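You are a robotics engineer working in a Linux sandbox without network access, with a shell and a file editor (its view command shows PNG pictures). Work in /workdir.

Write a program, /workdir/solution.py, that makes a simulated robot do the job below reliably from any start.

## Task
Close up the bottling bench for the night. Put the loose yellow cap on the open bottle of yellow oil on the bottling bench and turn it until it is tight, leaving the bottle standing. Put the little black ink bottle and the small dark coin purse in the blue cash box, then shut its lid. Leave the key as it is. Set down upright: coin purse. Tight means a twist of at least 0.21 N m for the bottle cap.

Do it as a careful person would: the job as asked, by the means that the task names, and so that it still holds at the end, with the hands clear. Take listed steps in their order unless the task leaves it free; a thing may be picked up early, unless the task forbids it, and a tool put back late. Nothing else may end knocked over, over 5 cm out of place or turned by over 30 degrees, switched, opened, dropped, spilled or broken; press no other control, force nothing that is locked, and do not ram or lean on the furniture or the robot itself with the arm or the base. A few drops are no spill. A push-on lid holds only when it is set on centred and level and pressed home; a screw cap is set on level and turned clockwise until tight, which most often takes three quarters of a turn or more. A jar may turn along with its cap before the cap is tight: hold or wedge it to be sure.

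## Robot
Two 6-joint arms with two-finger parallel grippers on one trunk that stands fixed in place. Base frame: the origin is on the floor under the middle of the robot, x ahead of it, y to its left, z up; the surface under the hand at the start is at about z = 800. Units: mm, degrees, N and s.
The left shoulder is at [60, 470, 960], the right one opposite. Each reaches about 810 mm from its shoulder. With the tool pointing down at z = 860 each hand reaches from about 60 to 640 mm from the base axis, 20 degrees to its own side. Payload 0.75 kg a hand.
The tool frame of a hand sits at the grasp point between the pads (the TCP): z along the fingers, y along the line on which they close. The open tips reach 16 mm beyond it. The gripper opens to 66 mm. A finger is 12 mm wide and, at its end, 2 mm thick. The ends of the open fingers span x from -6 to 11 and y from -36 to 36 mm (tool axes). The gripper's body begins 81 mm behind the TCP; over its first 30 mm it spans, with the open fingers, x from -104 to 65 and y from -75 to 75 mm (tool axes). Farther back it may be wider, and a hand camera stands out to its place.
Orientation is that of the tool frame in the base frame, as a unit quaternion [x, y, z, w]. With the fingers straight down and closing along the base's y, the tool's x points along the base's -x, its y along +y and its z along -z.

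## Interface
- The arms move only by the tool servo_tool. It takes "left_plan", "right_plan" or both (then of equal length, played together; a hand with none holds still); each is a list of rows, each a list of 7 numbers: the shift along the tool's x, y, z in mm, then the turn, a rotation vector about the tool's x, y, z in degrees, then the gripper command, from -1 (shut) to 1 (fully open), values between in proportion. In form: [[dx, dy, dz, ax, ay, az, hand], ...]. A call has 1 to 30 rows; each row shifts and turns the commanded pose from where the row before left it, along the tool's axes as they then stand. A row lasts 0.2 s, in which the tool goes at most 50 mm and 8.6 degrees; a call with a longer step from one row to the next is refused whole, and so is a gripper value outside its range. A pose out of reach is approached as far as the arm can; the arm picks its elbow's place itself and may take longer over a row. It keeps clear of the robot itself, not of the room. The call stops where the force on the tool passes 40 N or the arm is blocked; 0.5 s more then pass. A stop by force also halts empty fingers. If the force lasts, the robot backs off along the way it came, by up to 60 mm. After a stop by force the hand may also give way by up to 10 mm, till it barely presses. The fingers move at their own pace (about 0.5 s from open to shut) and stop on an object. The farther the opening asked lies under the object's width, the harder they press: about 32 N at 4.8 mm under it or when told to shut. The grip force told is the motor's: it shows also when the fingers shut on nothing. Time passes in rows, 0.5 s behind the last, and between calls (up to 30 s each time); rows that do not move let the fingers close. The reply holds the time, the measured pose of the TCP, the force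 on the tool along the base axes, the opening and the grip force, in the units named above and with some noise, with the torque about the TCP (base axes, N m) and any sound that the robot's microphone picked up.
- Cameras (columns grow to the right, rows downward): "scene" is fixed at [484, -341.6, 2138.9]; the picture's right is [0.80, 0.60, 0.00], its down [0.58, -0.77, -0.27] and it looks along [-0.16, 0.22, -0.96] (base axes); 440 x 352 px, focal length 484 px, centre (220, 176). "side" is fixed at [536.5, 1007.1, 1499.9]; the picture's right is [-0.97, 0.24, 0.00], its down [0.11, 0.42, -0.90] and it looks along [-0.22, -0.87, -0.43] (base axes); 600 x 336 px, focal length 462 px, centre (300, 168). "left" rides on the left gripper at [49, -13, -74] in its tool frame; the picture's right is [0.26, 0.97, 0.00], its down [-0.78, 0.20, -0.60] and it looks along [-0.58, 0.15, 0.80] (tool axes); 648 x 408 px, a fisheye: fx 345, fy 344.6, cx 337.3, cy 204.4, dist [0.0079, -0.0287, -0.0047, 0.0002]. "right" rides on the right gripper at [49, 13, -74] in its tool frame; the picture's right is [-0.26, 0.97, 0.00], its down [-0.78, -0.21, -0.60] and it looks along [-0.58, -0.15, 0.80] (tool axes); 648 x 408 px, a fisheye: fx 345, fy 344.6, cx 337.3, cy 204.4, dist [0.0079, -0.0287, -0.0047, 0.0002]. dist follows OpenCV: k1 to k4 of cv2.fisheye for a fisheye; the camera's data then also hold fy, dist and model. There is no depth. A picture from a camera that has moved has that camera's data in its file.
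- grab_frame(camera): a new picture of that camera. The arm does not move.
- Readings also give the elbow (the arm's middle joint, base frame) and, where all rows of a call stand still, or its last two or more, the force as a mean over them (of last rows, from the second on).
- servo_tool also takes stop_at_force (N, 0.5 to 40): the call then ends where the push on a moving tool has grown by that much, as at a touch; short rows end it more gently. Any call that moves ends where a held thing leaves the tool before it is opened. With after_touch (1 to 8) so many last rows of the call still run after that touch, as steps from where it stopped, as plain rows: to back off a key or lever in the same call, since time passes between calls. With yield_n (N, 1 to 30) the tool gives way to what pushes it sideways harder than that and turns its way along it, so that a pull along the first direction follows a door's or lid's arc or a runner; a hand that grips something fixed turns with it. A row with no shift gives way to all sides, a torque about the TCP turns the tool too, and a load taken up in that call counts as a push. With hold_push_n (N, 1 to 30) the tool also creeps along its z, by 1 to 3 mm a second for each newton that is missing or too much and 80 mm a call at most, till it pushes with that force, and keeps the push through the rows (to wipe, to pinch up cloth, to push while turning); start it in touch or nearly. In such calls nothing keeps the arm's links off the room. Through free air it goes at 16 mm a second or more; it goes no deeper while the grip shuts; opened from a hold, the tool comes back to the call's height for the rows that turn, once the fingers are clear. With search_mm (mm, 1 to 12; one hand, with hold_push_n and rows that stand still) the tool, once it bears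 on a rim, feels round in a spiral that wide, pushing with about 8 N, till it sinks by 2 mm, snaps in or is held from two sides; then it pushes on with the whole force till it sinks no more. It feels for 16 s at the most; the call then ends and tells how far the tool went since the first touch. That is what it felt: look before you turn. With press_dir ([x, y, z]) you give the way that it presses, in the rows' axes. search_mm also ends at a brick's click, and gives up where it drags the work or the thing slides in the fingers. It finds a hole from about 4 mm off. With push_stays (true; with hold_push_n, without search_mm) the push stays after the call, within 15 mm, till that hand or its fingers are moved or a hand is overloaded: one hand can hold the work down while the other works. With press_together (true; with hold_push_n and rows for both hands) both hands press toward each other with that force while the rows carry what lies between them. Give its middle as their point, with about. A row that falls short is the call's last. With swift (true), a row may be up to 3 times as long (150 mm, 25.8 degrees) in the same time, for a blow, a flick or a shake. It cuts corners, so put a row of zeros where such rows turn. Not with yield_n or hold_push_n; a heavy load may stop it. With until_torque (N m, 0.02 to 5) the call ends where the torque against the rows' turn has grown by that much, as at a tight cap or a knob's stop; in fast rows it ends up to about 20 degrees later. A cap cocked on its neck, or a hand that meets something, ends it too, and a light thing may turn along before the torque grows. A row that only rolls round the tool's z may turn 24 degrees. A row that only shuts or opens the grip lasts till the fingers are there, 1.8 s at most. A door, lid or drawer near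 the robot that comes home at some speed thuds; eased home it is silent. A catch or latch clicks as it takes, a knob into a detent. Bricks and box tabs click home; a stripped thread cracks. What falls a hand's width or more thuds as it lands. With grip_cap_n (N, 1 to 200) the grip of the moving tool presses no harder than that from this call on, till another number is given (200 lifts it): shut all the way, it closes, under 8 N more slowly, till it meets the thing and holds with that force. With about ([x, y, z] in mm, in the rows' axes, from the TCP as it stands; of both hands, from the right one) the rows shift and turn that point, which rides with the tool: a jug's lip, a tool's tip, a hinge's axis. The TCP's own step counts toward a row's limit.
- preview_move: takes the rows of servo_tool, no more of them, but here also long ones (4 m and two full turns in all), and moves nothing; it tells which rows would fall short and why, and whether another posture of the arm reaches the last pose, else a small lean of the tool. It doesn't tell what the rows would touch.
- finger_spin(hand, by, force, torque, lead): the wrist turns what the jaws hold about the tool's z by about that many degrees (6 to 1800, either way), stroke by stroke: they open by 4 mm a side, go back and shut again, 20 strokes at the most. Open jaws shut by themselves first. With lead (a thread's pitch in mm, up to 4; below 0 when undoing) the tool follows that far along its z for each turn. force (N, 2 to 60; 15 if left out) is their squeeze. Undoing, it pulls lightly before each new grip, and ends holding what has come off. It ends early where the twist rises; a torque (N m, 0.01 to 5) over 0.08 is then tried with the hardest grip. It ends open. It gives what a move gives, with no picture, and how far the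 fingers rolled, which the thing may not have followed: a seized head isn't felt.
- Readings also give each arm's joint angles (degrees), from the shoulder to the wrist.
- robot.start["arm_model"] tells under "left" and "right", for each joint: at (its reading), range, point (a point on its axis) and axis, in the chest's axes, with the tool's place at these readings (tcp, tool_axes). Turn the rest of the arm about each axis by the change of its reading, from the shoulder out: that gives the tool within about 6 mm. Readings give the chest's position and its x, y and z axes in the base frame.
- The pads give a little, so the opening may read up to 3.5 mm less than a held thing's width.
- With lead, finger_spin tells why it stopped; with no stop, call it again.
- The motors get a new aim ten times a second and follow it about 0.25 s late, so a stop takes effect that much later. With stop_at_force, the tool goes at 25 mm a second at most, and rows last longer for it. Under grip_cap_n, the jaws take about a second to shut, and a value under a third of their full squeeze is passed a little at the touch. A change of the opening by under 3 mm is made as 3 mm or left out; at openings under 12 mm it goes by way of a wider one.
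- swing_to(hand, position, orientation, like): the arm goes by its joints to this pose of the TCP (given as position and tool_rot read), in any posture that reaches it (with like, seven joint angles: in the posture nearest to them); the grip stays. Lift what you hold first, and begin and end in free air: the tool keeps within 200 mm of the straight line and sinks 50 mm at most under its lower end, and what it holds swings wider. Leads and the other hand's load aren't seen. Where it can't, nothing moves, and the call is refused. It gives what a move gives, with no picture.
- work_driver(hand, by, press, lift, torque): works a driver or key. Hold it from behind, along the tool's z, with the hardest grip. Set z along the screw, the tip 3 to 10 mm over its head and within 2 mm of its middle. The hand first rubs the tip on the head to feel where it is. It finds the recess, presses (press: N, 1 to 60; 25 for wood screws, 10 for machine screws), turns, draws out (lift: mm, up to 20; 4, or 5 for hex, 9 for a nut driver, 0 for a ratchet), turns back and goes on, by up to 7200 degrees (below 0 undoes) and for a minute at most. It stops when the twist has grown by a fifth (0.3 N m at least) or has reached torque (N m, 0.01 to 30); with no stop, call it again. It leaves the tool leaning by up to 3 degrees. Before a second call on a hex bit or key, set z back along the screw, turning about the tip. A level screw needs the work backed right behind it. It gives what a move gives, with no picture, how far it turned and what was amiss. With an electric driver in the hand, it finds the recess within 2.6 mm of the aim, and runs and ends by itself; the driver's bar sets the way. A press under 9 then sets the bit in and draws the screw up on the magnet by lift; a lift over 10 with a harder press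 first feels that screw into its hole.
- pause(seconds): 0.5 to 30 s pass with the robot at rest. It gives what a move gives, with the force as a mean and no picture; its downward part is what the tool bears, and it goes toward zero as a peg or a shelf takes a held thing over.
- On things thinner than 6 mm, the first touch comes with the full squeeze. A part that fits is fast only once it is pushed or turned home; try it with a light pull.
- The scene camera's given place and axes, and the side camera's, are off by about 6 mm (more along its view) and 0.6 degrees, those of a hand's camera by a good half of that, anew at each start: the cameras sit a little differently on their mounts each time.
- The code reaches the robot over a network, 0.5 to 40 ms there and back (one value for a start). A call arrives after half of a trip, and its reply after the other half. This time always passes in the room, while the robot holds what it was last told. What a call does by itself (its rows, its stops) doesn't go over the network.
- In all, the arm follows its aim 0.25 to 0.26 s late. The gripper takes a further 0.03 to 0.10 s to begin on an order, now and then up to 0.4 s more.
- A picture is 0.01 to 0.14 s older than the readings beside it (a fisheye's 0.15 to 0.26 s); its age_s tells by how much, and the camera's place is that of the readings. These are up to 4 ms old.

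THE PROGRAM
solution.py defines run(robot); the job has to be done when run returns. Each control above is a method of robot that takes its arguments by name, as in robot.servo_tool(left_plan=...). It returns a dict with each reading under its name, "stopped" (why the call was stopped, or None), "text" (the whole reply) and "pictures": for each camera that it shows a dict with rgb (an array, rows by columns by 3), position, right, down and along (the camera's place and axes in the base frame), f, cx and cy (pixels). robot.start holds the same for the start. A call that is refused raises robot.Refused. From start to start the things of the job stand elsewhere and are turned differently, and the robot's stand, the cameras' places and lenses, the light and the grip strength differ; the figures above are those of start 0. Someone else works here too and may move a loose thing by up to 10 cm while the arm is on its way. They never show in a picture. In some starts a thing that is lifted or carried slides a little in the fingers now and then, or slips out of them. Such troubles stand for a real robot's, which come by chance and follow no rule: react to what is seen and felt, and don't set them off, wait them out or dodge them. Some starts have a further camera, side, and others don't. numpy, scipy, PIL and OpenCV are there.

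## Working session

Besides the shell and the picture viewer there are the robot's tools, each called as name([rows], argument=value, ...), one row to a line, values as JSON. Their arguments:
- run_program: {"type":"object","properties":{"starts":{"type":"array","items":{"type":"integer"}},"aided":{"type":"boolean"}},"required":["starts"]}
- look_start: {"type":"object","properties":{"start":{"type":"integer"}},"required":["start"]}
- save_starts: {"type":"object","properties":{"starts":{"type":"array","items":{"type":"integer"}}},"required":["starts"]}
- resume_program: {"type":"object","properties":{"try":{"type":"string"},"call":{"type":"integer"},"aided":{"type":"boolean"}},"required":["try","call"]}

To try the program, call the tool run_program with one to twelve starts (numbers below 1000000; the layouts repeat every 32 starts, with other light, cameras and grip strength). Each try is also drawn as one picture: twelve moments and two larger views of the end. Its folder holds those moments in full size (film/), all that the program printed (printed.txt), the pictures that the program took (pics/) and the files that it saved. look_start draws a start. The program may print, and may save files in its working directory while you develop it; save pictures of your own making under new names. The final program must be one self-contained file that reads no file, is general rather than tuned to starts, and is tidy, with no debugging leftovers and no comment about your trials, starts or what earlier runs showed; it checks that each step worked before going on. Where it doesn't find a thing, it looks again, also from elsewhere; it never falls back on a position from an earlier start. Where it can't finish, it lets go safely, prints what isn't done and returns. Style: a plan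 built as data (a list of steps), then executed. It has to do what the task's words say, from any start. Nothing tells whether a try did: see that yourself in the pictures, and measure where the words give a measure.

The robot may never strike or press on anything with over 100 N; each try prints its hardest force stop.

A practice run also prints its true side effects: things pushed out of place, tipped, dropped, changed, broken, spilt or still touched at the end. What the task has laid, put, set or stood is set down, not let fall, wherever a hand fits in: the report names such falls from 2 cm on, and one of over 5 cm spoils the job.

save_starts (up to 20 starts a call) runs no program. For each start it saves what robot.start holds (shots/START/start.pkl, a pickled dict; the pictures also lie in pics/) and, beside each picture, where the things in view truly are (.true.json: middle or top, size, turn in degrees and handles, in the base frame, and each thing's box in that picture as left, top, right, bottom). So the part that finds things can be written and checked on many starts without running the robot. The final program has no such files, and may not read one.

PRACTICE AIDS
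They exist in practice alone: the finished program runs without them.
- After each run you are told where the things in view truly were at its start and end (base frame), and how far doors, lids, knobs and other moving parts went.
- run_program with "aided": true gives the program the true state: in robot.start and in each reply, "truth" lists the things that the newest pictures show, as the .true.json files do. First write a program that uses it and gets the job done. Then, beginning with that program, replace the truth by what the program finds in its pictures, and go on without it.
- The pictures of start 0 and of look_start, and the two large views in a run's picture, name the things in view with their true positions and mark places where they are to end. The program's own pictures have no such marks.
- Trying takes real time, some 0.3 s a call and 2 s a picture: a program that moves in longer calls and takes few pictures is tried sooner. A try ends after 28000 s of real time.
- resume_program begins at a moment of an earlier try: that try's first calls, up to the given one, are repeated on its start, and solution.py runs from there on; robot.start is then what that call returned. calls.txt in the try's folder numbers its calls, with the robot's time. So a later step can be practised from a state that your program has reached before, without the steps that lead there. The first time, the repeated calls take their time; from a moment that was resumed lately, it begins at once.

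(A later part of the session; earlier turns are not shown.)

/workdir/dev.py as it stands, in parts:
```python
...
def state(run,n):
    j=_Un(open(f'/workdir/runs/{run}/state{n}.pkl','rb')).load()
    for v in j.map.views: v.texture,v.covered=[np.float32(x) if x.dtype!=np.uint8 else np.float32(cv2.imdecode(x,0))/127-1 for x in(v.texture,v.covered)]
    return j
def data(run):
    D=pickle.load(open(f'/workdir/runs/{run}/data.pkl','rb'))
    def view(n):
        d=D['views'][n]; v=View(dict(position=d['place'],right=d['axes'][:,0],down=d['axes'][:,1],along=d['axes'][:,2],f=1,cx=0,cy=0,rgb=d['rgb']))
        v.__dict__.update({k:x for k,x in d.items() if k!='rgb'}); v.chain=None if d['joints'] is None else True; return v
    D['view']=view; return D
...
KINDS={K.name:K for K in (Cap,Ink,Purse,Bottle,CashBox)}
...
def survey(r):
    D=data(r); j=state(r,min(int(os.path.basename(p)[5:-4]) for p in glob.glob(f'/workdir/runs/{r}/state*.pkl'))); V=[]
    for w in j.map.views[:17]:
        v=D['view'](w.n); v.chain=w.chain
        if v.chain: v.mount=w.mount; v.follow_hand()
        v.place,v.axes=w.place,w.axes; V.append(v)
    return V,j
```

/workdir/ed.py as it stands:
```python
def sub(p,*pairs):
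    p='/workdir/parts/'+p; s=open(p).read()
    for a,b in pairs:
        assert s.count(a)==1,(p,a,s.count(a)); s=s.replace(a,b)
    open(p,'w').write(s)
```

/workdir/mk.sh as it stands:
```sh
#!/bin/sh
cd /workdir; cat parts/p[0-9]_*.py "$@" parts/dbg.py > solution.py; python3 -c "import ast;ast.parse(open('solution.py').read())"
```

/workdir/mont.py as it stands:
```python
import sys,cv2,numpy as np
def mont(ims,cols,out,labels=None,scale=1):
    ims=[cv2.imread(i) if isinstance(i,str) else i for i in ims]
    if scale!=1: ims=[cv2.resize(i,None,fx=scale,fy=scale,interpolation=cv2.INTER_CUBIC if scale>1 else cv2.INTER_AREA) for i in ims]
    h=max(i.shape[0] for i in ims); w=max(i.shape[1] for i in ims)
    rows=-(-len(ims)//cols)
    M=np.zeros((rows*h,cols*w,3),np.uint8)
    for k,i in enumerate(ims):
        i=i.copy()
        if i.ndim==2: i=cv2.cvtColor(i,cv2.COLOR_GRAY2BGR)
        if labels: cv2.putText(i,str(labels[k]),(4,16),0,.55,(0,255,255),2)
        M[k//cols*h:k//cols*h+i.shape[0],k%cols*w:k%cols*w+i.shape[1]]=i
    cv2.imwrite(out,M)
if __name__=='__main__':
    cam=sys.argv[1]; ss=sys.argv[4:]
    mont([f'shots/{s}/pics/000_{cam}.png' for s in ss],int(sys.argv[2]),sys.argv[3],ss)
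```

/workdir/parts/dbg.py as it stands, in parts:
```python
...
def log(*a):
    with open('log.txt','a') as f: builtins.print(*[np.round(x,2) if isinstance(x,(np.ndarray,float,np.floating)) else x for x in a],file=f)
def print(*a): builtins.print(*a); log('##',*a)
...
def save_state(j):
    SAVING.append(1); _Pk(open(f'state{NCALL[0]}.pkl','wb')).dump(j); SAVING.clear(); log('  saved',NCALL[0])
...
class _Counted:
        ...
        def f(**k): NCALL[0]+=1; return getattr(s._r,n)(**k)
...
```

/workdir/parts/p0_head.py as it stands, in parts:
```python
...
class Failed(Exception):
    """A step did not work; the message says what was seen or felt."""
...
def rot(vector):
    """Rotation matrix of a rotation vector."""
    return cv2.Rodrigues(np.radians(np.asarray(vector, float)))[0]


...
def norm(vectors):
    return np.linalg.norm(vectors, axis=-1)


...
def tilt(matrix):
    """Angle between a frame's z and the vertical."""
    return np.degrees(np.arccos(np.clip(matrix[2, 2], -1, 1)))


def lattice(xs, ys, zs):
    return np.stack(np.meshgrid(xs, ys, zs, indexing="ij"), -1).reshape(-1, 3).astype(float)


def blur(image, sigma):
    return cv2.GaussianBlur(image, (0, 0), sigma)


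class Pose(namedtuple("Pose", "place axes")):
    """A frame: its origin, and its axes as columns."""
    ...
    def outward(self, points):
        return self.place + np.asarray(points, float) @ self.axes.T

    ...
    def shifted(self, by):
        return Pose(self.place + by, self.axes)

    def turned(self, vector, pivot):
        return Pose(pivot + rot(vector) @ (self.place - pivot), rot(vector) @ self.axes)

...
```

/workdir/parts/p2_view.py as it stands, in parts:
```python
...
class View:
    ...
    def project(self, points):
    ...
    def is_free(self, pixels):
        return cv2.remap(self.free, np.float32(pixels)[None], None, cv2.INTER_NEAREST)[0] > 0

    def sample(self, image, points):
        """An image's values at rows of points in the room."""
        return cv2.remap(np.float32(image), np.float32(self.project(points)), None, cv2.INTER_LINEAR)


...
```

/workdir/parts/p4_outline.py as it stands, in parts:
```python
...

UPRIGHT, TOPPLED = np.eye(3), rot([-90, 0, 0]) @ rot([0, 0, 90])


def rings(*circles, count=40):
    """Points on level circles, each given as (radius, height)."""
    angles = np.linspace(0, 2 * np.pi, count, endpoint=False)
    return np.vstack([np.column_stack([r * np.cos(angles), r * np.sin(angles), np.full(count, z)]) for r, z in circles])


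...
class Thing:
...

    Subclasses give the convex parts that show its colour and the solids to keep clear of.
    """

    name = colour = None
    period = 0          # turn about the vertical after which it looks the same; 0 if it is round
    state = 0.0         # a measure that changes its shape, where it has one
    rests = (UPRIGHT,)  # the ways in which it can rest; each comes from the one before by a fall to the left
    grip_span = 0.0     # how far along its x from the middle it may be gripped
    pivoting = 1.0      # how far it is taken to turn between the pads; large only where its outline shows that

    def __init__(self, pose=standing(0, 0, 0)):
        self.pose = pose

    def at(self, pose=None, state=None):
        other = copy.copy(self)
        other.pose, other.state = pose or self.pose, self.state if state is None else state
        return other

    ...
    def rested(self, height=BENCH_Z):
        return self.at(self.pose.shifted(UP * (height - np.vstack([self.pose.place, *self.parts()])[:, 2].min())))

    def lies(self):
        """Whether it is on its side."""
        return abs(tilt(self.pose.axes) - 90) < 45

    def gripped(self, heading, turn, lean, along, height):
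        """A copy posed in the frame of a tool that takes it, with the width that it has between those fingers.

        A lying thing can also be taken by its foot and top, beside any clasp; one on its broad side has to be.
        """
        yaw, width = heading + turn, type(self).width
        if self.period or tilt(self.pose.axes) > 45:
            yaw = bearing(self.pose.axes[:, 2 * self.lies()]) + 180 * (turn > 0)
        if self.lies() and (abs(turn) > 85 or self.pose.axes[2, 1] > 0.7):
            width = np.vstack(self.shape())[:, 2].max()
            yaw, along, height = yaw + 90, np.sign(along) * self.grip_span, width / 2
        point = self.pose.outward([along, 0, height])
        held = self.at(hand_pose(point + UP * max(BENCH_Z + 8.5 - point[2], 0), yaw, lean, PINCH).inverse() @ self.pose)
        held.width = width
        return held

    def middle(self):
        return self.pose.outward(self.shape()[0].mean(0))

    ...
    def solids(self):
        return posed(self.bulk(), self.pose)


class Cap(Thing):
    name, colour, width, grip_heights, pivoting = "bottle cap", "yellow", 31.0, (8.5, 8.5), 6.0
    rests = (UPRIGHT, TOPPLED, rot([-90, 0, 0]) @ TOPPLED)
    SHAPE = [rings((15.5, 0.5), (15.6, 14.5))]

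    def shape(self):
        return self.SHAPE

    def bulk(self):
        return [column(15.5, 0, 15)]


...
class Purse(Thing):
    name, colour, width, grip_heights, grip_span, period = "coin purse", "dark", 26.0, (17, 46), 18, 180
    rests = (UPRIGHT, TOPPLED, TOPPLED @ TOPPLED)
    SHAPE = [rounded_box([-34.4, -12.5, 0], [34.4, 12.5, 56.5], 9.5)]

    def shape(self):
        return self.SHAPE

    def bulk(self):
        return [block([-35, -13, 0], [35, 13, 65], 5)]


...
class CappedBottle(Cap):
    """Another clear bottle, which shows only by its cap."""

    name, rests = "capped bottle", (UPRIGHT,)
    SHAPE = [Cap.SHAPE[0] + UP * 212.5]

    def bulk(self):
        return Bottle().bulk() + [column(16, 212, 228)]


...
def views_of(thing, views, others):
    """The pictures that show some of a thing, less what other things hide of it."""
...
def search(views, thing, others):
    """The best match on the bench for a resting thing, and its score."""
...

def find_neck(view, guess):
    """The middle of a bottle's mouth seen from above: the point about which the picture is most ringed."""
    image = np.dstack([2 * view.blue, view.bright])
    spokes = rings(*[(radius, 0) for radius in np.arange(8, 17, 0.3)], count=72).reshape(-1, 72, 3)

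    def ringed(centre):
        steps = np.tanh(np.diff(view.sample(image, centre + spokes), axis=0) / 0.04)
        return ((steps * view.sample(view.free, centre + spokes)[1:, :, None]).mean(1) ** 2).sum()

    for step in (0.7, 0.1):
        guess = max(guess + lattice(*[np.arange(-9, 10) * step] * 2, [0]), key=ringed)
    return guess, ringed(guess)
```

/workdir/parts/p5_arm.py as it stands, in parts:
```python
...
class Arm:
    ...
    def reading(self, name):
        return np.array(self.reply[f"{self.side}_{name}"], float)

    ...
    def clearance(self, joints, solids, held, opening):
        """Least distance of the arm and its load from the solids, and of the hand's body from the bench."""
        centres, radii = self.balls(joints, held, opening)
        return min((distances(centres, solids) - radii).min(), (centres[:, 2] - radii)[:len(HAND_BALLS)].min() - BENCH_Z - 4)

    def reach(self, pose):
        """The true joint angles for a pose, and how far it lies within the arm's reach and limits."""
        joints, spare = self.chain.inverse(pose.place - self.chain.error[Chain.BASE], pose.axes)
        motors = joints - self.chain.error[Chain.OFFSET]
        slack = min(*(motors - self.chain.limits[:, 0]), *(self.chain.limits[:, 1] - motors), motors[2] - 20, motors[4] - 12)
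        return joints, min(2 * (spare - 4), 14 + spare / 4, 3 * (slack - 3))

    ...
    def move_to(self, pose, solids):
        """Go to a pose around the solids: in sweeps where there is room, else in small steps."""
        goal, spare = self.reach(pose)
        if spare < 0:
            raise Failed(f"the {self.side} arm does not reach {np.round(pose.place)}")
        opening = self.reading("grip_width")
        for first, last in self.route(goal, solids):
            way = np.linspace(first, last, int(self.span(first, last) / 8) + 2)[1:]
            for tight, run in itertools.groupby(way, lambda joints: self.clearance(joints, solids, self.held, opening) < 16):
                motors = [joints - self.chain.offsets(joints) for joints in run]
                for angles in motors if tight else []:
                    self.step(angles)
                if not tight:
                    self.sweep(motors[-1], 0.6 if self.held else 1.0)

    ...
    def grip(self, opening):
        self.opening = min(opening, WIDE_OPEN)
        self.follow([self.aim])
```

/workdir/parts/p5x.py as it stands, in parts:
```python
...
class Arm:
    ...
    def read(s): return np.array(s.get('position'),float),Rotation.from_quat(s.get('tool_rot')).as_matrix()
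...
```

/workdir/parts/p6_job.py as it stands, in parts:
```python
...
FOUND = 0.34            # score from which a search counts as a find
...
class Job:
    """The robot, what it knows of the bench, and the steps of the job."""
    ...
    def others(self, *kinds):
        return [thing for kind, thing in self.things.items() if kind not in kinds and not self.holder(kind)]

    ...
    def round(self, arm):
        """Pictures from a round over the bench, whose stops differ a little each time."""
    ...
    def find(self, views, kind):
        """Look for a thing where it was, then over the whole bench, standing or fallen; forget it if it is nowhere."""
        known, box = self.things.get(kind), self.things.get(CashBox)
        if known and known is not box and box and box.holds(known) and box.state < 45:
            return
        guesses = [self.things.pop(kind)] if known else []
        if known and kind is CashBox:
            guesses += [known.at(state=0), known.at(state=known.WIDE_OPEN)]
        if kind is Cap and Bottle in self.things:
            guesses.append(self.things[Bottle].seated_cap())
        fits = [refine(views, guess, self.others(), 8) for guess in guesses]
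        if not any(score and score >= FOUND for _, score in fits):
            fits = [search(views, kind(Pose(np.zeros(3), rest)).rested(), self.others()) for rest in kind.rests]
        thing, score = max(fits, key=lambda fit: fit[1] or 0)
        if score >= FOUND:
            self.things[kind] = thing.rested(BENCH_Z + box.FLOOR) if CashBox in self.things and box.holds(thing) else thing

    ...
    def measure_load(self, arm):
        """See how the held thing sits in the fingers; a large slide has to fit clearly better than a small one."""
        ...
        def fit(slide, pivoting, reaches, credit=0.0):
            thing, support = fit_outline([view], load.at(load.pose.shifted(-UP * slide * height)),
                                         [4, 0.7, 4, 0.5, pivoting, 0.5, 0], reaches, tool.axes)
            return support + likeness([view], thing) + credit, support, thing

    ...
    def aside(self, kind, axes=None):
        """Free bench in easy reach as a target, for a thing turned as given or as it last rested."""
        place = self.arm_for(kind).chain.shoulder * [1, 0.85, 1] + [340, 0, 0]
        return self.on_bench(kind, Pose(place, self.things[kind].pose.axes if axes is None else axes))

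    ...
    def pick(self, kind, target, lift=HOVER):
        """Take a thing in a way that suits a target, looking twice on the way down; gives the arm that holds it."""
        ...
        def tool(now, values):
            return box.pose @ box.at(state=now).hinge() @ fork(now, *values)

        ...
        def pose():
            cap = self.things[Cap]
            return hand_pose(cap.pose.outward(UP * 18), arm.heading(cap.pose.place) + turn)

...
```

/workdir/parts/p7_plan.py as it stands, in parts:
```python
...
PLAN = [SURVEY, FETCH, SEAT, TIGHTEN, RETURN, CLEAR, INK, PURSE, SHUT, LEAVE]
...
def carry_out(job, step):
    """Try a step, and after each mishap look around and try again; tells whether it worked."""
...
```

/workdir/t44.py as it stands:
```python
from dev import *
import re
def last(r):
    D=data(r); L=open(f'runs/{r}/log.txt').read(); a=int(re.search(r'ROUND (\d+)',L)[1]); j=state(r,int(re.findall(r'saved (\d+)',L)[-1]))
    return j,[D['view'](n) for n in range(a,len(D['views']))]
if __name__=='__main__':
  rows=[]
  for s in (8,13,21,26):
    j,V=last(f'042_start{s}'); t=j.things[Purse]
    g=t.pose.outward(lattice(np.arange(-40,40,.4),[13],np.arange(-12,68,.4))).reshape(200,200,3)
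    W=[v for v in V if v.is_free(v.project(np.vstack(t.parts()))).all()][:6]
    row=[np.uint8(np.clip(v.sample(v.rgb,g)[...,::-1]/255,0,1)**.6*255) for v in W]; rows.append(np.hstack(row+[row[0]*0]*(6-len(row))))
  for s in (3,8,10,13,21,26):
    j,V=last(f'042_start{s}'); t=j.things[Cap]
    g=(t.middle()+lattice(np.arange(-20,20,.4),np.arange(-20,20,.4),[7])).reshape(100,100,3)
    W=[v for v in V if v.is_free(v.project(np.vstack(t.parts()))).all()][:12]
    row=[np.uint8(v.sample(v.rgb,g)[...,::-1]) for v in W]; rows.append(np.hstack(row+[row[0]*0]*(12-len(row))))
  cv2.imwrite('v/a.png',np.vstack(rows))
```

View /workdir/v/a.png

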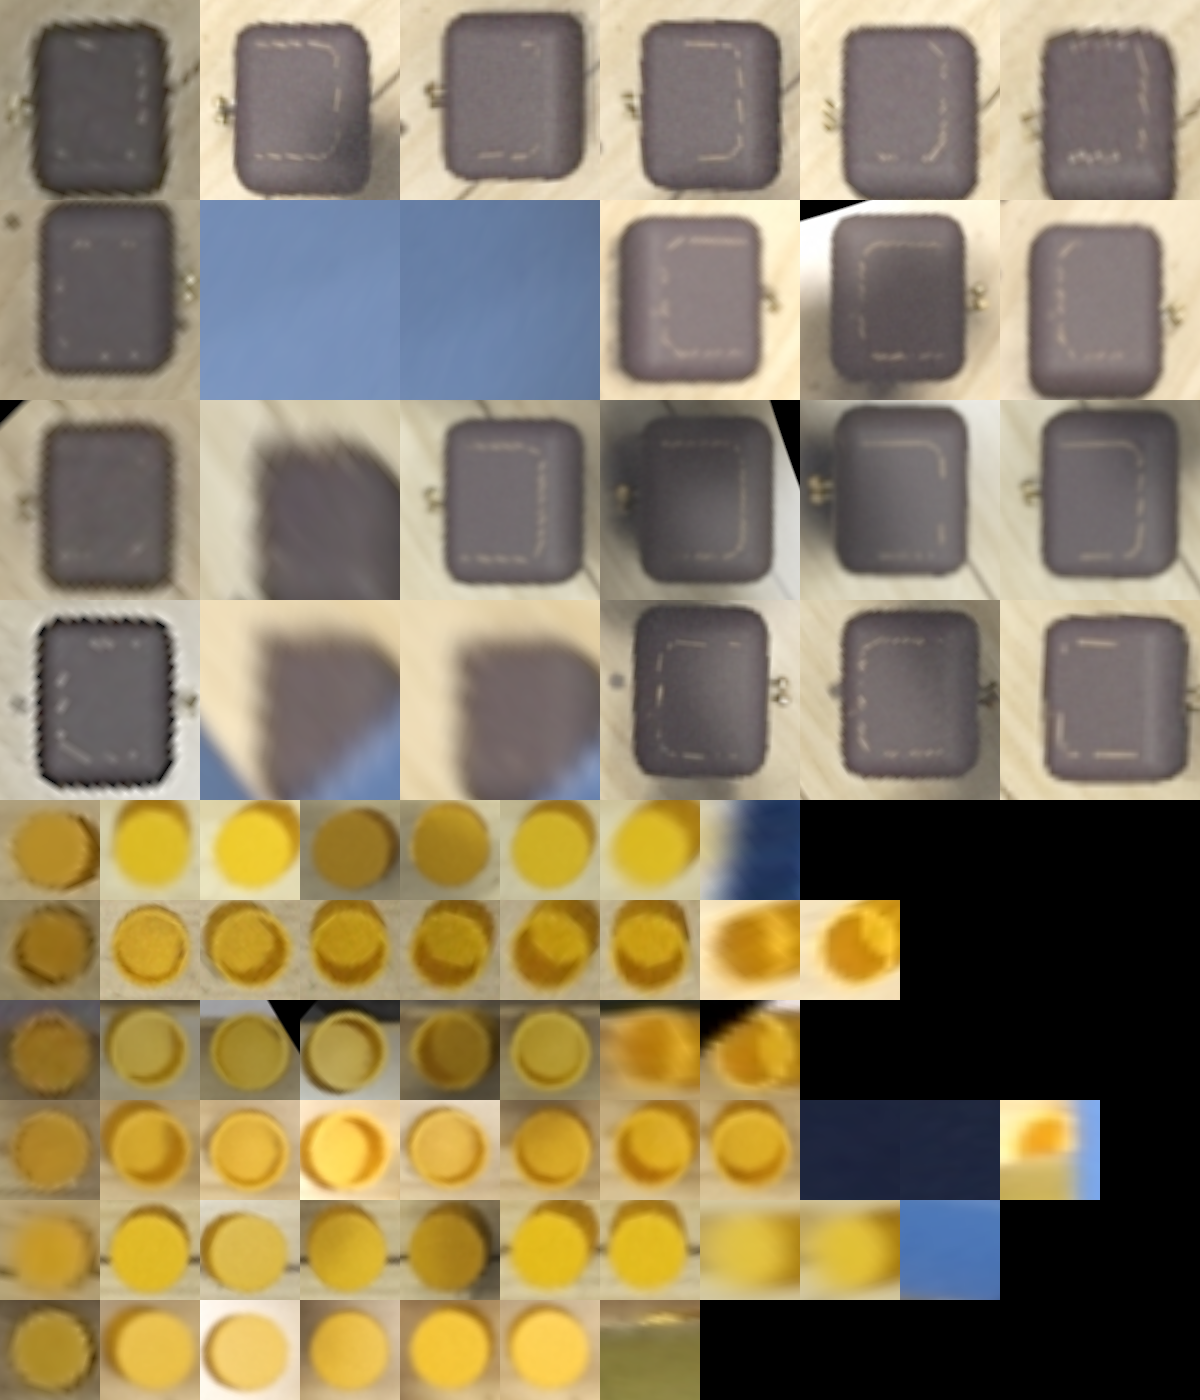

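```bash
cd /workdir; cat > t45.py <<'E'
from dev import *
from t44 import last
import re
MARK={Cap:(rings((6,0.5),(9,0.5),(11.5,0.5)),0.45),Purse:(lattice(np.arange(-9,10),[0],[60,62,64]),-0.3)}
def flipped(t): return t.at(t.pose.turned(t.pose.axes[:,int(t.pose.axes[2,1]>0.7)]*180,t.middle()))
def busy(V,t,others):
    P,c=MARK[type(t)]; P=t.pose.outward(P); n=P.mean(0)-t.middle(); n/=norm(n); o=[]
    for v in views_of(t,V,others):
        ray=v.place-P.mean(0)
        if v.chain and n@ray>c*norm(ray) and v.is_free(v.project(P)).all(): o.append(np.std(v.sample(v.bright-blur(v.bright,3),P[None])))
    return np.array(o)
def show(tag,V,t,j):
    a,b=[busy(V,x,j.others(type(t))) for x in (t,flipped(t))]; f=lambda a:f'{np.median(a):.3f}({len(a)})' if len(a) else '-'
    print(tag,t.name[-5:],round(tilt(t.pose.axes)),f(a),f(b),end=' | ')
if __name__=='__main__':
  for s in (3,8,10,13,21,26):
    j,V=last(f'042_start{s}')
    for K in (Cap,Purse): show(s,V,j.things[K],j)
    print()
  for r in ('041_start2','041_start12','041_start30'):
    D=data(r); L=open(f'runs/{r}/log.txt').read()
    for m in re.finditer(r'ROUND (.*) (\d) (\d+) (\d+)\n  saved (\d+)',L):
        K=KINDS[m[1]]; j=state(r,int(m[5]))
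        if K is not Ink: show(r[9:],[D['view'](n) for n in range(int(m[3]),int(m[4]))],j.things[K],j)
  print()
  for r in sorted(glob.glob('runs/03[579]_*')+glob.glob('runs/040_*')+glob.glob('runs/03[012]_*')):
    V,j=survey(r[5:]); b=busy(V,flipped(j.things[Cap]),j.others(Cap)); print(f'{np.median(b):.3f}({len(b)})',end=' ')
E
python3 t45.py
```

```text
3 e cap 180 0.024(6) - | 3 purse 90 - - | 
8 e cap 180 0.099(8) - | 8 purse 90 0.094(7) 0.118(4) | 
10 e cap 0 - 0.063(8) | 10 purse 0 0.209(5) - | 
13 e cap 180 0.075(7) - | 13 purse 90 0.116(5) 0.045(7) | 
21 e cap 180 0.025(9) - | 21 purse 90 0.058(8) 0.176(2) | 
26 e cap 0 - 0.020(5) | 26 purse 90 0.130(6) 0.079(3) | 
2 e cap 90 - - | 2 e cap 180 0.084(5) - | 2 purse 90 0.134(1) 0.048(6) | 12 e cap 90 0.093(1) - | 12 purse 90 0.107(1) 0.053(6) | 30 purse 90 0.249(1) 0.092(6) | 
0.021(7) 0.019(7) 0.021(8) 0.022(7) 0.020(7) 0.023(7) 0.019(6) 0.018(7) 0.022(8) 0.021(8) 0.018(6) 0.017(6) 0.015(6) 0.020(7) 0.022(5) 0.038(6) 0.028(7) 0.031(8) 0.017(6) 0.031(7) 0.026(3) 0.020(7) 0.017(6) 0.020(6) 0.031(6) 0.016(7) 0.015(8) 0.030(6) 0.018(6) 0.020(6) 0.017(7) 0.020(7) 
```

```bash
cd /workdir; python3 - <<'E'
s=open('t45.py').read()
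s=s.replace("MARK={Cap:(rings((6,0.5),(9,0.5),(11.5,0.5)),0.45),Purse:(lattice(np.arange(-9,10),[0],[60,62,64]),-0.3)}","MARK={Cap:(rings((2,0.5),(5,0.5),(8,0.5),(11,0.5)).reshape(4,-1,3),0.3),Purse:(lattice(range(-12,13,3),[0],[60,62,64]).reshape(9,-1,3),-0.3)}")
s=s.replace("P=t.pose.outward(P); n=","G=t.pose.outward(P); P=G.reshape(-1,3); n=").replace("np.std(v.sample(v.bright-blur(v.bright,3),P[None]))","np.diff(v.sample(v.bright,G),axis=0).std()")
open('t45.py','w').write(s)
E
python3 t45.py
```

```text
3 e cap 180 0.004(6) - | 3 purse 90 - - | 
8 e cap 180 0.074(8) - | 8 purse 90 0.123(7) 0.162(4) | 
10 e cap 0 - 0.054(8) | 10 purse 0 0.345(5) - | 
13 e cap 180 0.061(7) - | 13 purse 90 0.149(5) 0.027(7) | 
21 e cap 180 0.010(10) - | 21 purse 90 0.034(8) 0.220(2) | 
26 e cap 0 - 0.004(5) | 26 purse 90 0.159(6) 0.144(3) | 
2 e cap 90 0.072(2) - | 2 e cap 180 0.059(5) - | 2 purse 90 0.047(1) 0.020(6) | 12 e cap 90 0.062(3) - | 12 purse 90 0.043(1) 0.006(6) | 30 purse 90 0.128(1) 0.057(6) | 
0.003(7) 0.004(7) 0.007(8) 0.008(7) 0.011(7) 0.004(7) 0.006(6) 0.006(7) 0.004(8) 0.007(8) 0.010(6) 0.005(6) 0.005(6) 0.005(7) 0.009(5) 0.011(6) 0.008(7) 0.007(8) 0.005(6) 0.005(7) 0.006(3) 0.003(7) 0.004(6) 0.013(6) 0.005(6) 0.005(7) 0.004(8) 0.003(6) 0.007(6) 0.004(6) 0.007(7) 0.003(7) 
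```

```bash
cd /workdir; sed -i 's/np.diff(v.sample(v.bright,G),axis=0).std()/abs(np.diff(v.sample(v.bright,G),2,axis=0)).mean()/; s/range(-12,13,3),\[0\],\[60,62,64\]).reshape(9,-1,3),-0.3/range(-9,10,3),[0],[61,62.5,64]).reshape(7,-1,3),-0.3/; s/f=lambda a:f.{np.median(a):.3f}({len(a)})./f=lambda a:str(np.int32(np.sort(a)*1000))/' t45.py; python3 t45.py
```

```text
3 e cap 180 [ 2  3  4  6  8 10] - | 3 purse 90 - - | 
8 e cap 180 [43 48 56 56 68 69 80 88] - | 8 purse 90 [  2  41  91  97 129 138 184] [146 180 199 257] | 
10 e cap 0 - [19 20 36 38 39 44 53 61] | 10 purse 0 [411 487 591 667 959] - | 
13 e cap 180 [31 40 41 43 54 65 74] - | 13 purse 90 [ 66 127 182 222 237] [19 19 20 22 24 32 32] | 
21 e cap 180 [ 5  6  6  6  7  9 10 10 11 13] - | 21 purse 90 [ 6 16 22 23 23 26 29 43] [182 412] | 
26 e cap 0 - [3 4 4 7 8] | 26 purse 90 [ 74 105 156 234 246 269] [ 76 106 244] | 
2 e cap 90 [39 52] - | 2 e cap 180 [33 41 46 53 65] - | 2 purse 90 [27] [  0   4   6  19  37 100] | 12 e cap 90 [18 34 42] - | 12 purse 90 [33] [ 0  2  4  5 34 57] | 30 purse 90 [86] [  0  10  13  19 108 148] | 
0.003(7) 0.005(7) 0.008(8) 0.009(7) 0.016(7) 0.005(7) 0.008(6) 0.007(7) 0.005(8) 0.009(8) 0.012(6) 0.007(6) 0.006(6) 0.007(7) 0.011(5) 0.005(6) 0.010(7) 0.009(8) 0.006(6) 0.007(7) 0.007(3) 0.004(7) 0.004(6) 0.008(6) 0.005(6) 0.006(7) 0.004(8) 0.004(6) 0.009(6) 0.004(6) 0.009(7) 0.004(7) 
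```

```bash
cd /workdir; cat > e1.py <<'E'
from ed import sub
sub('p4_outline.py',
('''    grip_span = 0.0 ''','''    mark = None         # where the outline does not tell foot from top: a grid on a detail that does, and how far round it shows
    grip_span = 0.0 '''),
('''rot([-90, 0, 0]) @ TOPPLED)
''','''rot([-90, 0, 0]) @ TOPPLED)
    mark = rings((2, 0.5), (5, 0.5), (8, 0.5), (11, 0.5)).reshape(4, -1, 3), 72
'''),
('''TOPPLED @ TOPPLED)
''','''TOPPLED @ TOPPLED)
    mark = lattice(range(-9, 10, 3), [0], [61, 62.5, 64]).reshape(7, -1, 3), 107
'''),
('name, rests = "capped bottle", (UPRIGHT,)','name, rests, mark = "capped bottle", (UPRIGHT,), None'),
('''    def gripped(self''','''    def lies_flat(self):
        """Whether it is on one of the faces by which it is gripped."""
        return self.pose.axes[2, 1] > 0.7

    def gripped(self'''),
('(abs(turn) > 85 or self.pose.axes[2, 1] > 0.7)','(abs(turn) > 85 or self.lies_flat())'),
('one on its broad side has to be','one that lies flat has to be'),
('''def find_neck(''','''def right_way_round(views, thing):
    """A thing, or its twin with foot and top swapped if the pictures show more of the mark on that."""
    def detail(each):
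        grid, angle = each.pose.outward(each.mark[0]), each.mark[1]
        outward = grid.mean((0, 1)) - each.middle()
        return np.median([abs(np.diff(view.sample(view.bright, grid), 2, axis=0)).mean()
                          for view in views for ray in [view.place - each.middle()]
                          if view.chain and view.is_free(view.project(np.vstack(grid))).all()
                          and outward @ ray > np.cos(np.radians(angle)) * norm(outward) * norm(ray)] or [PLAIN])

    return max(thing, thing.at(thing.pose.turned(180 * thing.pose.axes[:, int(thing.lies_flat())], thing.middle())), key=detail)


def find_neck('''),
('''rot([0, 0, 90])
''','''rot([0, 0, 90])
PLAIN = 0.024       # the most detail that a plain surface shows
'''))
sub('p6_job.py',
('''            fits = [search(views, kind(Pose(np.zeros(3), rest)).rested(), self.others()) for rest in kind.rests]
        thing, score = max(fits, key=lambda fit: fit[1] or 0)
        if score >= FOUND:
''','''            rests = kind.rests if self.in_doubt else [UPRIGHT]
            fits = [search(views, kind(Pose(np.zeros(3), rest)).rested(), self.others()) for rest in rests]
        thing, score = max(fits, key=lambda fit: fit[1] or 0)
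        if self.in_doubt and thing.mark and (thing.lies() or kind is Cap):
            thing = right_way_round(views_of(thing, views, self.others()), thing)
        if score >= FOUND:
'''))
sub('p5_arm.py',('''        goal, spare = self.reach(pose)
        if spare < 0:
            raise Failed(f"the {self.side} arm does not reach {np.round(pose.place)}")
        opening = self.reading("grip_width")
''','''        (goal, spare), opening = self.reach(pose), self.reading("grip_width")
        if spare < 0 or self.clearance(goal, solids, self.held, opening) < -3:
            raise Failed(f"the {self.side} arm has no room at {np.round(pose.place)}")
'''))
E
python3 e1.py; cat > parts/exp13.py <<'E'


def run(robot):
    j=Job(robot); j.survey(); save_state(j); rng=np.random.default_rng(int(robot.start['left_position'][1]*10))
    for kind in (Cap,Purse,Ink):
        try:
            arm=j.pick(kind,j.aside(kind)); j.measure_load(arm); t=arm.tool()
            with contextlib.suppress(Failed): arm.move_to(t.shifted([0,25*np.sign(t.place[1]),rng.uniform(0,60)]).turned(t.axes[:,0]*rng.uniform(8,20),t.place),j.solids())
            arm.held=None; arm.grip(60); arm.grip(60); log('DROPPED',kind.name)
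        except Failed as e:
            print('failed',kind.name,e)
    log('ROUND',len(PICS)); j.in_doubt=True
    for step in PLAN:
        if step.name in ('set the cap on','clear the way into the box','stow the ink','stow the purse','draw the hands back'): print(step.name,carry_out(j,step))
E
./mk.sh parts/exp13.py
```

```text
(no output)
```

run_program(starts=[8,10,13,21,26], aided=true)

```text
start 8: the program ran to its end; ended at 1891 s after 1129 calls; force stops 0; side effects: none; picture: runs/043_start8/film.png
truly, at the start (base frame, mm): oil bottle middle [344.0, -317.0, 912.0], turned 52.0 degrees; coin purse middle [478.0, 302.0, 832.0], turned -151.0 degrees; cash box top [389.0, 49.0, 804.0], turned 10.0 degrees; ink bottle middle [500.0, 230.0, 824.0], turned -90.0 degrees; cash box lid middle [375.0, 134.0, 945.0], turned to 76.0 degrees (shut 0.0, open 105.0); cash box key middle [408.0, -38.0, 830.0], turned to 90.0 degrees (shut 0.0, open 90.0); cash box middle [389.0, 49.0, 829.0], turned 10.0 degrees; bottle cap middle [420.0, -300.0, 807.0], turned -90.0 degrees; lid middle [500.0, 230.0, 845.0], turned -90.0 degrees
truly, at the end (base frame, mm): oil bottle middle [344.0, -317.0, 912.0], turned 52.0 degrees; coin purse middle [422.0, 51.0, 836.0], turned 7.0 degrees; cash box top [389.0, 49.0, 804.0], turned 10.0 degrees; ink bottle middle [353.0, 64.0, 828.0], turned -44.0 degrees; cash box lid middle [367.0, 177.0, 934.0], turned to 105.0 degrees (shut 0.0, open 105.0); bottle cap middle [405.0, -399.0, 807.0], turned -143.0 degrees; bottle cap middle [640.0, 420.0, 1020.0], turned 30.0 degrees
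truly, parts that move: cash box lid turns from 0 (shut) to 105 (open) degrees: 76 at the start, 76 to 105 on the way, 105 at the end; cash box key turns from 0 (shut) to 90 (open) degrees: 90 at the start, 90 to 90 on the way, 90 at the end; ink pad lid turns from 0 (shut) to 150 (open) degrees: -0 at the start, -0 to -0 on the way, -0 at the end; kitchen scale tare button slides from 0 (shut) to 2 (open) mm: -0 at the start, -0 to -0 on the way, -0 at the end; clear key slides from 0 (shut) to 2 (open) mm: -0 at the start, -0 to -0 on the way, -0 at the end; 1 key slides from 0 (shut) to 2 (open) mm: -0 at the start, -0 to -0 on the way, -0 at the end; 0 key slides from 0 (shut) to 2 (open) mm: -0 at the start, -0 to -0 on the way, -0 at the end; 4 key slides from 0 (shut) to 2 (open) mm: -0 at the start, -0 to -0 on the way, -0 at the end
Trying to set the cap on: no room to take the bottle cap.
Trying to set the cap on: no room to take the bottle cap.
Trying to set the cap on: no room to take the bottle cap.
Trying to set the cap on: no room to take the bottle cap.
set the cap on False
clear the way into the box True
stow the ink True
Trying to stow the purse: the coin purse is not seen where it should be.
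stow the purse True
draw the hands back True

start 10: the program ran to its end; ended at 1441 s after 873 calls; force stops 0; side effects: purse tipped; picture: runs/043_start10/film.png
truly, at the start (base frame, mm): oil bottle middle [492.0, -329.0, 912.0], turned 77.0 degrees; coin purse middle [351.0, 323.0, 832.0], turned -96.0 degrees; cash box top [401.0, -12.0, 804.0], turned -127.0 degrees; ink bottle middle [500.0, 230.0, 824.0], turned -90.0 degrees; cash box lid middle [470.0, -65.0, 945.0], turned to 76.0 degrees (shut 0.0, open 105.0); cash box key middle [328.0, 39.0, 830.0], turned to 90.0 degrees (shut 0.0, open 90.0); bottle cap middle [420.0, -300.0, 807.0], turned -90.0 degrees; cash box middle [401.0, -12.0, 829.0], turned -127.0 degrees; lid middle [500.0, 230.0, 845.0], turned -90.0 degrees
truly, at the end (base frame, mm): oil bottle middle [492.0, -329.0, 912.0], turned 77.0 degrees; coin purse middle [429.0, 391.0, 813.0], turned 94.0 degrees; cash box top [401.0, -12.0, 804.0], turned -127.0 degrees; ink bottle middle [416.0, 36.0, 828.0], turned 89.0 degrees; cash box lid middle [470.0, -65.0, 945.0], turned to 76.0 degrees (shut 0.0, open 105.0); bottle cap middle [640.0, 420.0, 1020.0], turned 30.0 degrees
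truly, parts that move: cash box lid turns from 0 (shut) to 105 (open) degrees: 76 at the start, 76 to 76 on the way, 76 at the end; cash box key turns from 0 (shut) to 90 (open) degrees: 90 at the start, 90 to 90 on the way, 90 at the end; ink pad lid turns from 0 (shut) to 150 (open) degrees: -0 at the start, -0 to -0 on the way, -0 at the end; kitchen scale tare button slides from 0 (shut) to 2 (open) mm: -0 at the start, -0 to -0 on the way, -0 at the end; clear key slides from 0 (shut) to 2 (open) mm: -0 at the start, -0 to -0 on the way, -0 at the end; 1 key slides from 0 (shut) to 2 (open) mm: -0 at the start, -0 to -0 on the way, -0 at the end; 0 key slides from 0 (shut) to 2 (open) mm: -0 at the start, -0 to -0 on the way, -0 at the end; 4 key slides from 0 (shut) to 2 (open) mm: -0 at the start, -0 to -0 on the way, -0 at the end
Trying to set the cap on: no room to take the bottle cap.
Trying to set the cap on: no room to take the bottle cap.
Trying to set the cap on: no room to take the bottle cap.
Trying to set the cap on: no room to take the bottle cap.
set the cap on False
clear the way into the box True
stow the ink True
Trying to stow the purse: the fingers shut to 49 mm, so not on the coin purse.
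Trying to stow the purse: the fingers shut to 49 mm, so not on the coin purse.
Trying to stow the purse: the coin purse is not seen where it should be.
Trying to stow the purse: the fingers shut to 49 mm, so not on the coin purse.
stow the purse False
draw the hands back True

start 13: the program ran to its end; ended at 1329 s after 789 calls; force stops 0; side effects: purse tipped; picture: runs/043_start13/film.png
truly, at the start (base frame, mm): oil bottle middle [393.0, -180.0, 912.0], turned 118.0 degrees; coin purse middle [378.0, 303.0, 832.0], turned 56.0 degrees; cash box top [431.0, 69.0, 804.0], turned -179.0 degrees; ink bottle middle [500.0, 280.0, 824.0], turned -90.0 degrees; cash box lid middle [433.0, -18.0, 945.0], turned to 76.0 degrees (shut 0.0, open 105.0); cash box key middle [425.0, 157.0, 830.0], turned to 90.0 degrees (shut 0.0, open 90.0); cash box middle [431.0, 68.0, 829.0], turned -179.0 degrees; lid middle [500.0, 280.0, 845.0], turned -90.0 degrees; bottle cap middle [420.0, -250.0, 807.0], turned -90.0 degrees; clear key middle [592.0, 116.0, 817.0], slid to -0.0 (shut 0.0, open 2.0); kitchen scale tare button middle [601.0, 212.0, 819.0], slid to -0.0 (shut 0.0, open 2.0); 0 key middle [592.0, 92.0, 817.0], slid to -0.0 (shut 0.0, open 2.0); equals key middle [592.0, 68.0, 817.0], slid to -0.0 (shut 0.0, open 2.0); 1 key middle [615.0, 116.0, 817.0], slid to -0.0 (shut 0.0, open 2.0); plus key middle [592.0, 44.0, 817.0], slid to -0.0 (shut 0.0, open 2.0); 2 key middle [615.0, 92.0, 817.0], slid to -0.0 (shut 0.0, open 2.0)
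truly, at the end (base frame, mm): oil bottle middle [392.0, -182.0, 912.0], turned 119.0 degrees; coin purse middle [401.0, 412.0, 835.0], turned -94.0 degrees; cash box top [431.0, 69.0, 804.0], turned -179.0 degrees; ink bottle middle [477.0, 83.0, 828.0], turned -179.0 degrees; cash box lid middle [433.0, -18.0, 945.0], turned to 76.0 degrees (shut 0.0, open 105.0); bottle cap middle [392.0, -182.0, 1024.0], turned 108.0 degrees; bottle cap middle [640.0, 470.0, 1020.0], turned 30.0 degrees
truly, parts that move: cash box lid turns from 0 (shut) to 105 (open) degrees: 76 at the start, 76 to 76 on the way, 76 at the end; cash box key turns from 0 (shut) to 90 (open) degrees: 90 at the start, 90 to 90 on the way, 90 at the end; clear key slides from 0 (shut) to 2 (open) mm: -0 at the start, -0 to -0 on the way, -0 at the end; kitchen scale tare button slides from 0 (shut) to 2 (open) mm: -0 at the start, -0 to -0 on the way, -0 at the end; 0 key slides from 0 (shut) to 2 (open) mm: -0 at the start, -0 to -0 on the way, -0 at the end; equals key slides from 0 (shut) to 2 (open) mm: -0 at the start, -0 to -0 on the way, -0 at the end; 1 key slides from 0 (shut) to 2 (open) mm: -0 at the start, -0 to -0 on the way, -0 at the end; plus key slides from 0 (shut) to 2 (open) mm: -0 at the start, -0 to -0 on the way, -0 at the end
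set the cap on True
clear the way into the box True
stow the ink True
Trying to stow the purse: the coin purse is not seen where it should be.
Trying to stow the purse: the coin purse is not seen where it should be.
Trying to stow the purse: the coin purse is not seen where it should be.
Trying to stow the purse: the left arm has no room at [403. 410. 871.].
stow the purse False
draw the hands back True

start 21: the program ran to its end; ended at 1464 s after 878 calls; force stops 0; side effects: none; picture: runs/043_start21/film.png
truly, at the start (base frame, mm): oil bottle middle [501.0, -360.0, 912.0], turned 106.0 degrees; coin purse middle [412.0, 262.0, 832.0], turned -41.0 degrees; cash box top [381.0, -35.0, 804.0], turned 81.0 degrees; ink bottle middle [500.0, 230.0, 824.0], turned -90.0 degrees; cash box lid middle [296.0, -21.0, 945.0], turned to 76.0 degrees (shut 0.0, open 105.0); cash box middle [381.0, -35.0, 829.0], turned 81.0 degrees; bottle cap middle [420.0, -300.0, 807.0], turned -90.0 degrees; cash box key middle [469.0, -45.0, 830.0], turned to 90.0 degrees (shut 0.0, open 90.0); lid middle [500.0, 230.0, 845.0], turned -90.0 degrees; clear key middle [592.0, 66.0, 817.0], slid to -0.0 (shut 0.0, open 2.0); 0 key middle [592.0, 42.0, 817.0], slid to -0.0 (shut 0.0, open 2.0); equals key middle [592.0, 18.0, 817.0], slid to -0.0 (shut 0.0, open 2.0); plus key middle [592.0, -6.0, 817.0], slid to -0.0 (shut 0.0, open 2.0)
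truly, at the end (base frame, mm): oil bottle middle [501.0, -358.0, 912.0], turned 108.0 degrees; coin purse middle [384.0, -64.0, 836.0], turned 80.0 degrees; cash box top [381.0, -35.0, 804.0], turned 81.0 degrees; ink bottle middle [392.0, 11.0, 828.0], turned -3.0 degrees; cash box lid middle [252.0, -14.0, 934.0], turned to 105.0 degrees (shut 0.0, open 105.0); bottle cap middle [501.0, -358.0, 1024.0], turned -161.0 degrees; bottle cap middle [640.0, 420.0, 1020.0], turned 30.0 degrees
truly, parts that move: cash box lid turns from 0 (shut) to 105 (open) degrees: 76 at the start, 76 to 105 on the way, 105 at the end; cash box key turns from 0 (shut) to 90 (open) degrees: 90 at the start, 90 to 90 on the way, 90 at the end; clear key slides from 0 (shut) to 2 (open) mm: -0 at the start, -0 to -0 on the way, -0 at the end; 0 key slides from 0 (shut) to 2 (open) mm: -0 at the start, -0 to -0 on the way, -0 at the end; equals key slides from 0 (shut) to 2 (open) mm: -0 at the start, -0 to -0 on the way, -0 at the end; plus key slides from 0 (shut) to 2 (open) mm: -0 at the start, -0 to -0 on the way, -0 at the end; ink pad lid turns from 0 (shut) to 150 (open) degrees: -0 at the start, -0 to -0 on the way, -0 at the end; kitchen scale tare button slides from 0 (shut) to 2 (open) mm: -0 at the start, -0 to -0 on the way, -0 at the end
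set the cap on True
clear the way into the box True
stow the ink True
stow the purse True
draw the hands back True

start 26: the program ran to its end; ended at 654 s after 403 calls; force stops 0; side effects: none; picture: runs/043_start26/film.png
truly, at the start (base frame, mm): oil bottle middle [332.0, -139.0, 912.0], turned -92.0 degrees; coin purse middle [427.0, 295.0, 832.0], turned -41.0 degrees; cash box top [362.0, 57.0, 804.0], turned -93.0 degrees; ink bottle middle [500.0, 280.0, 824.0], turned -90.0 degrees; cash box lid middle [448.0, 52.0, 945.0], turned to 76.0 degrees (shut 0.0, open 105.0); cash box key middle [273.0, 58.0, 830.0], turned to 90.0 degrees (shut 0.0, open 90.0); cash box middle [362.0, 57.0, 829.0], turned -93.0 degrees; lid middle [500.0, 280.0, 845.0], turned -90.0 degrees; bottle cap middle [420.0, -250.0, 807.0], turned -90.0 degrees; clear key middle [592.0, 116.0, 817.0], slid to -0.0 (shut 0.0, open 2.0); kitchen scale tare button middle [601.0, 212.0, 819.0], slid to -0.0 (shut 0.0, open 2.0); 0 key middle [592.0, 92.0, 817.0], slid to -0.0 (shut 0.0, open 2.0); equals key middle [592.0, 68.0, 817.0], slid to -0.0 (shut 0.0, open 2.0)
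truly, at the end (base frame, mm): oil bottle middle [333.0, -141.0, 912.0], turned -92.0 degrees; coin purse middle [345.0, 108.0, 836.0], turned 176.0 degrees; cash box top [362.0, 57.0, 804.0], turned -93.0 degrees; ink bottle middle [340.0, 4.0, 828.0], turned 78.0 degrees; cash box lid middle [448.0, 52.0, 945.0], turned to 76.0 degrees (shut 0.0, open 105.0); bottle cap middle [334.0, -141.0, 1024.0], turned -64.0 degrees
truly, parts that move: cash box lid turns from 0 (shut) to 105 (open) degrees: 76 at the start, 76 to 76 on the way, 76 at the end; cash box key turns from 0 (shut) to 90 (open) degrees: 90 at the start, 90 to 90 on the way, 90 at the end; clear key slides from 0 (shut) to 2 (open) mm: -0 at the start, -0 to -0 on the way, -0 at the end; kitchen scale tare button slides from 0 (shut) to 2 (open) mm: -0 at the start, -0 to -0 on the way, -0 at the end; 0 key slides from 0 (shut) to 2 (open) mm: -0 at the start, -0 to -0 on the way, -0 at the end; equals key slides from 0 (shut) to 2 (open) mm: -0 at the start, -0 to -0 on the way, -0 at the end; ink pad lid turns from 0 (shut) to 150 (open) degrees: -0 at the start, -0 to -0 on the way, -0 at the end; 1 key slides from 0 (shut) to 2 (open) mm: -0 at the start, -0 to -0 on the way, -0 at the end
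set the cap on True
clear the way into the box True
stow the ink True
stow the purse True
draw the hands back True
```

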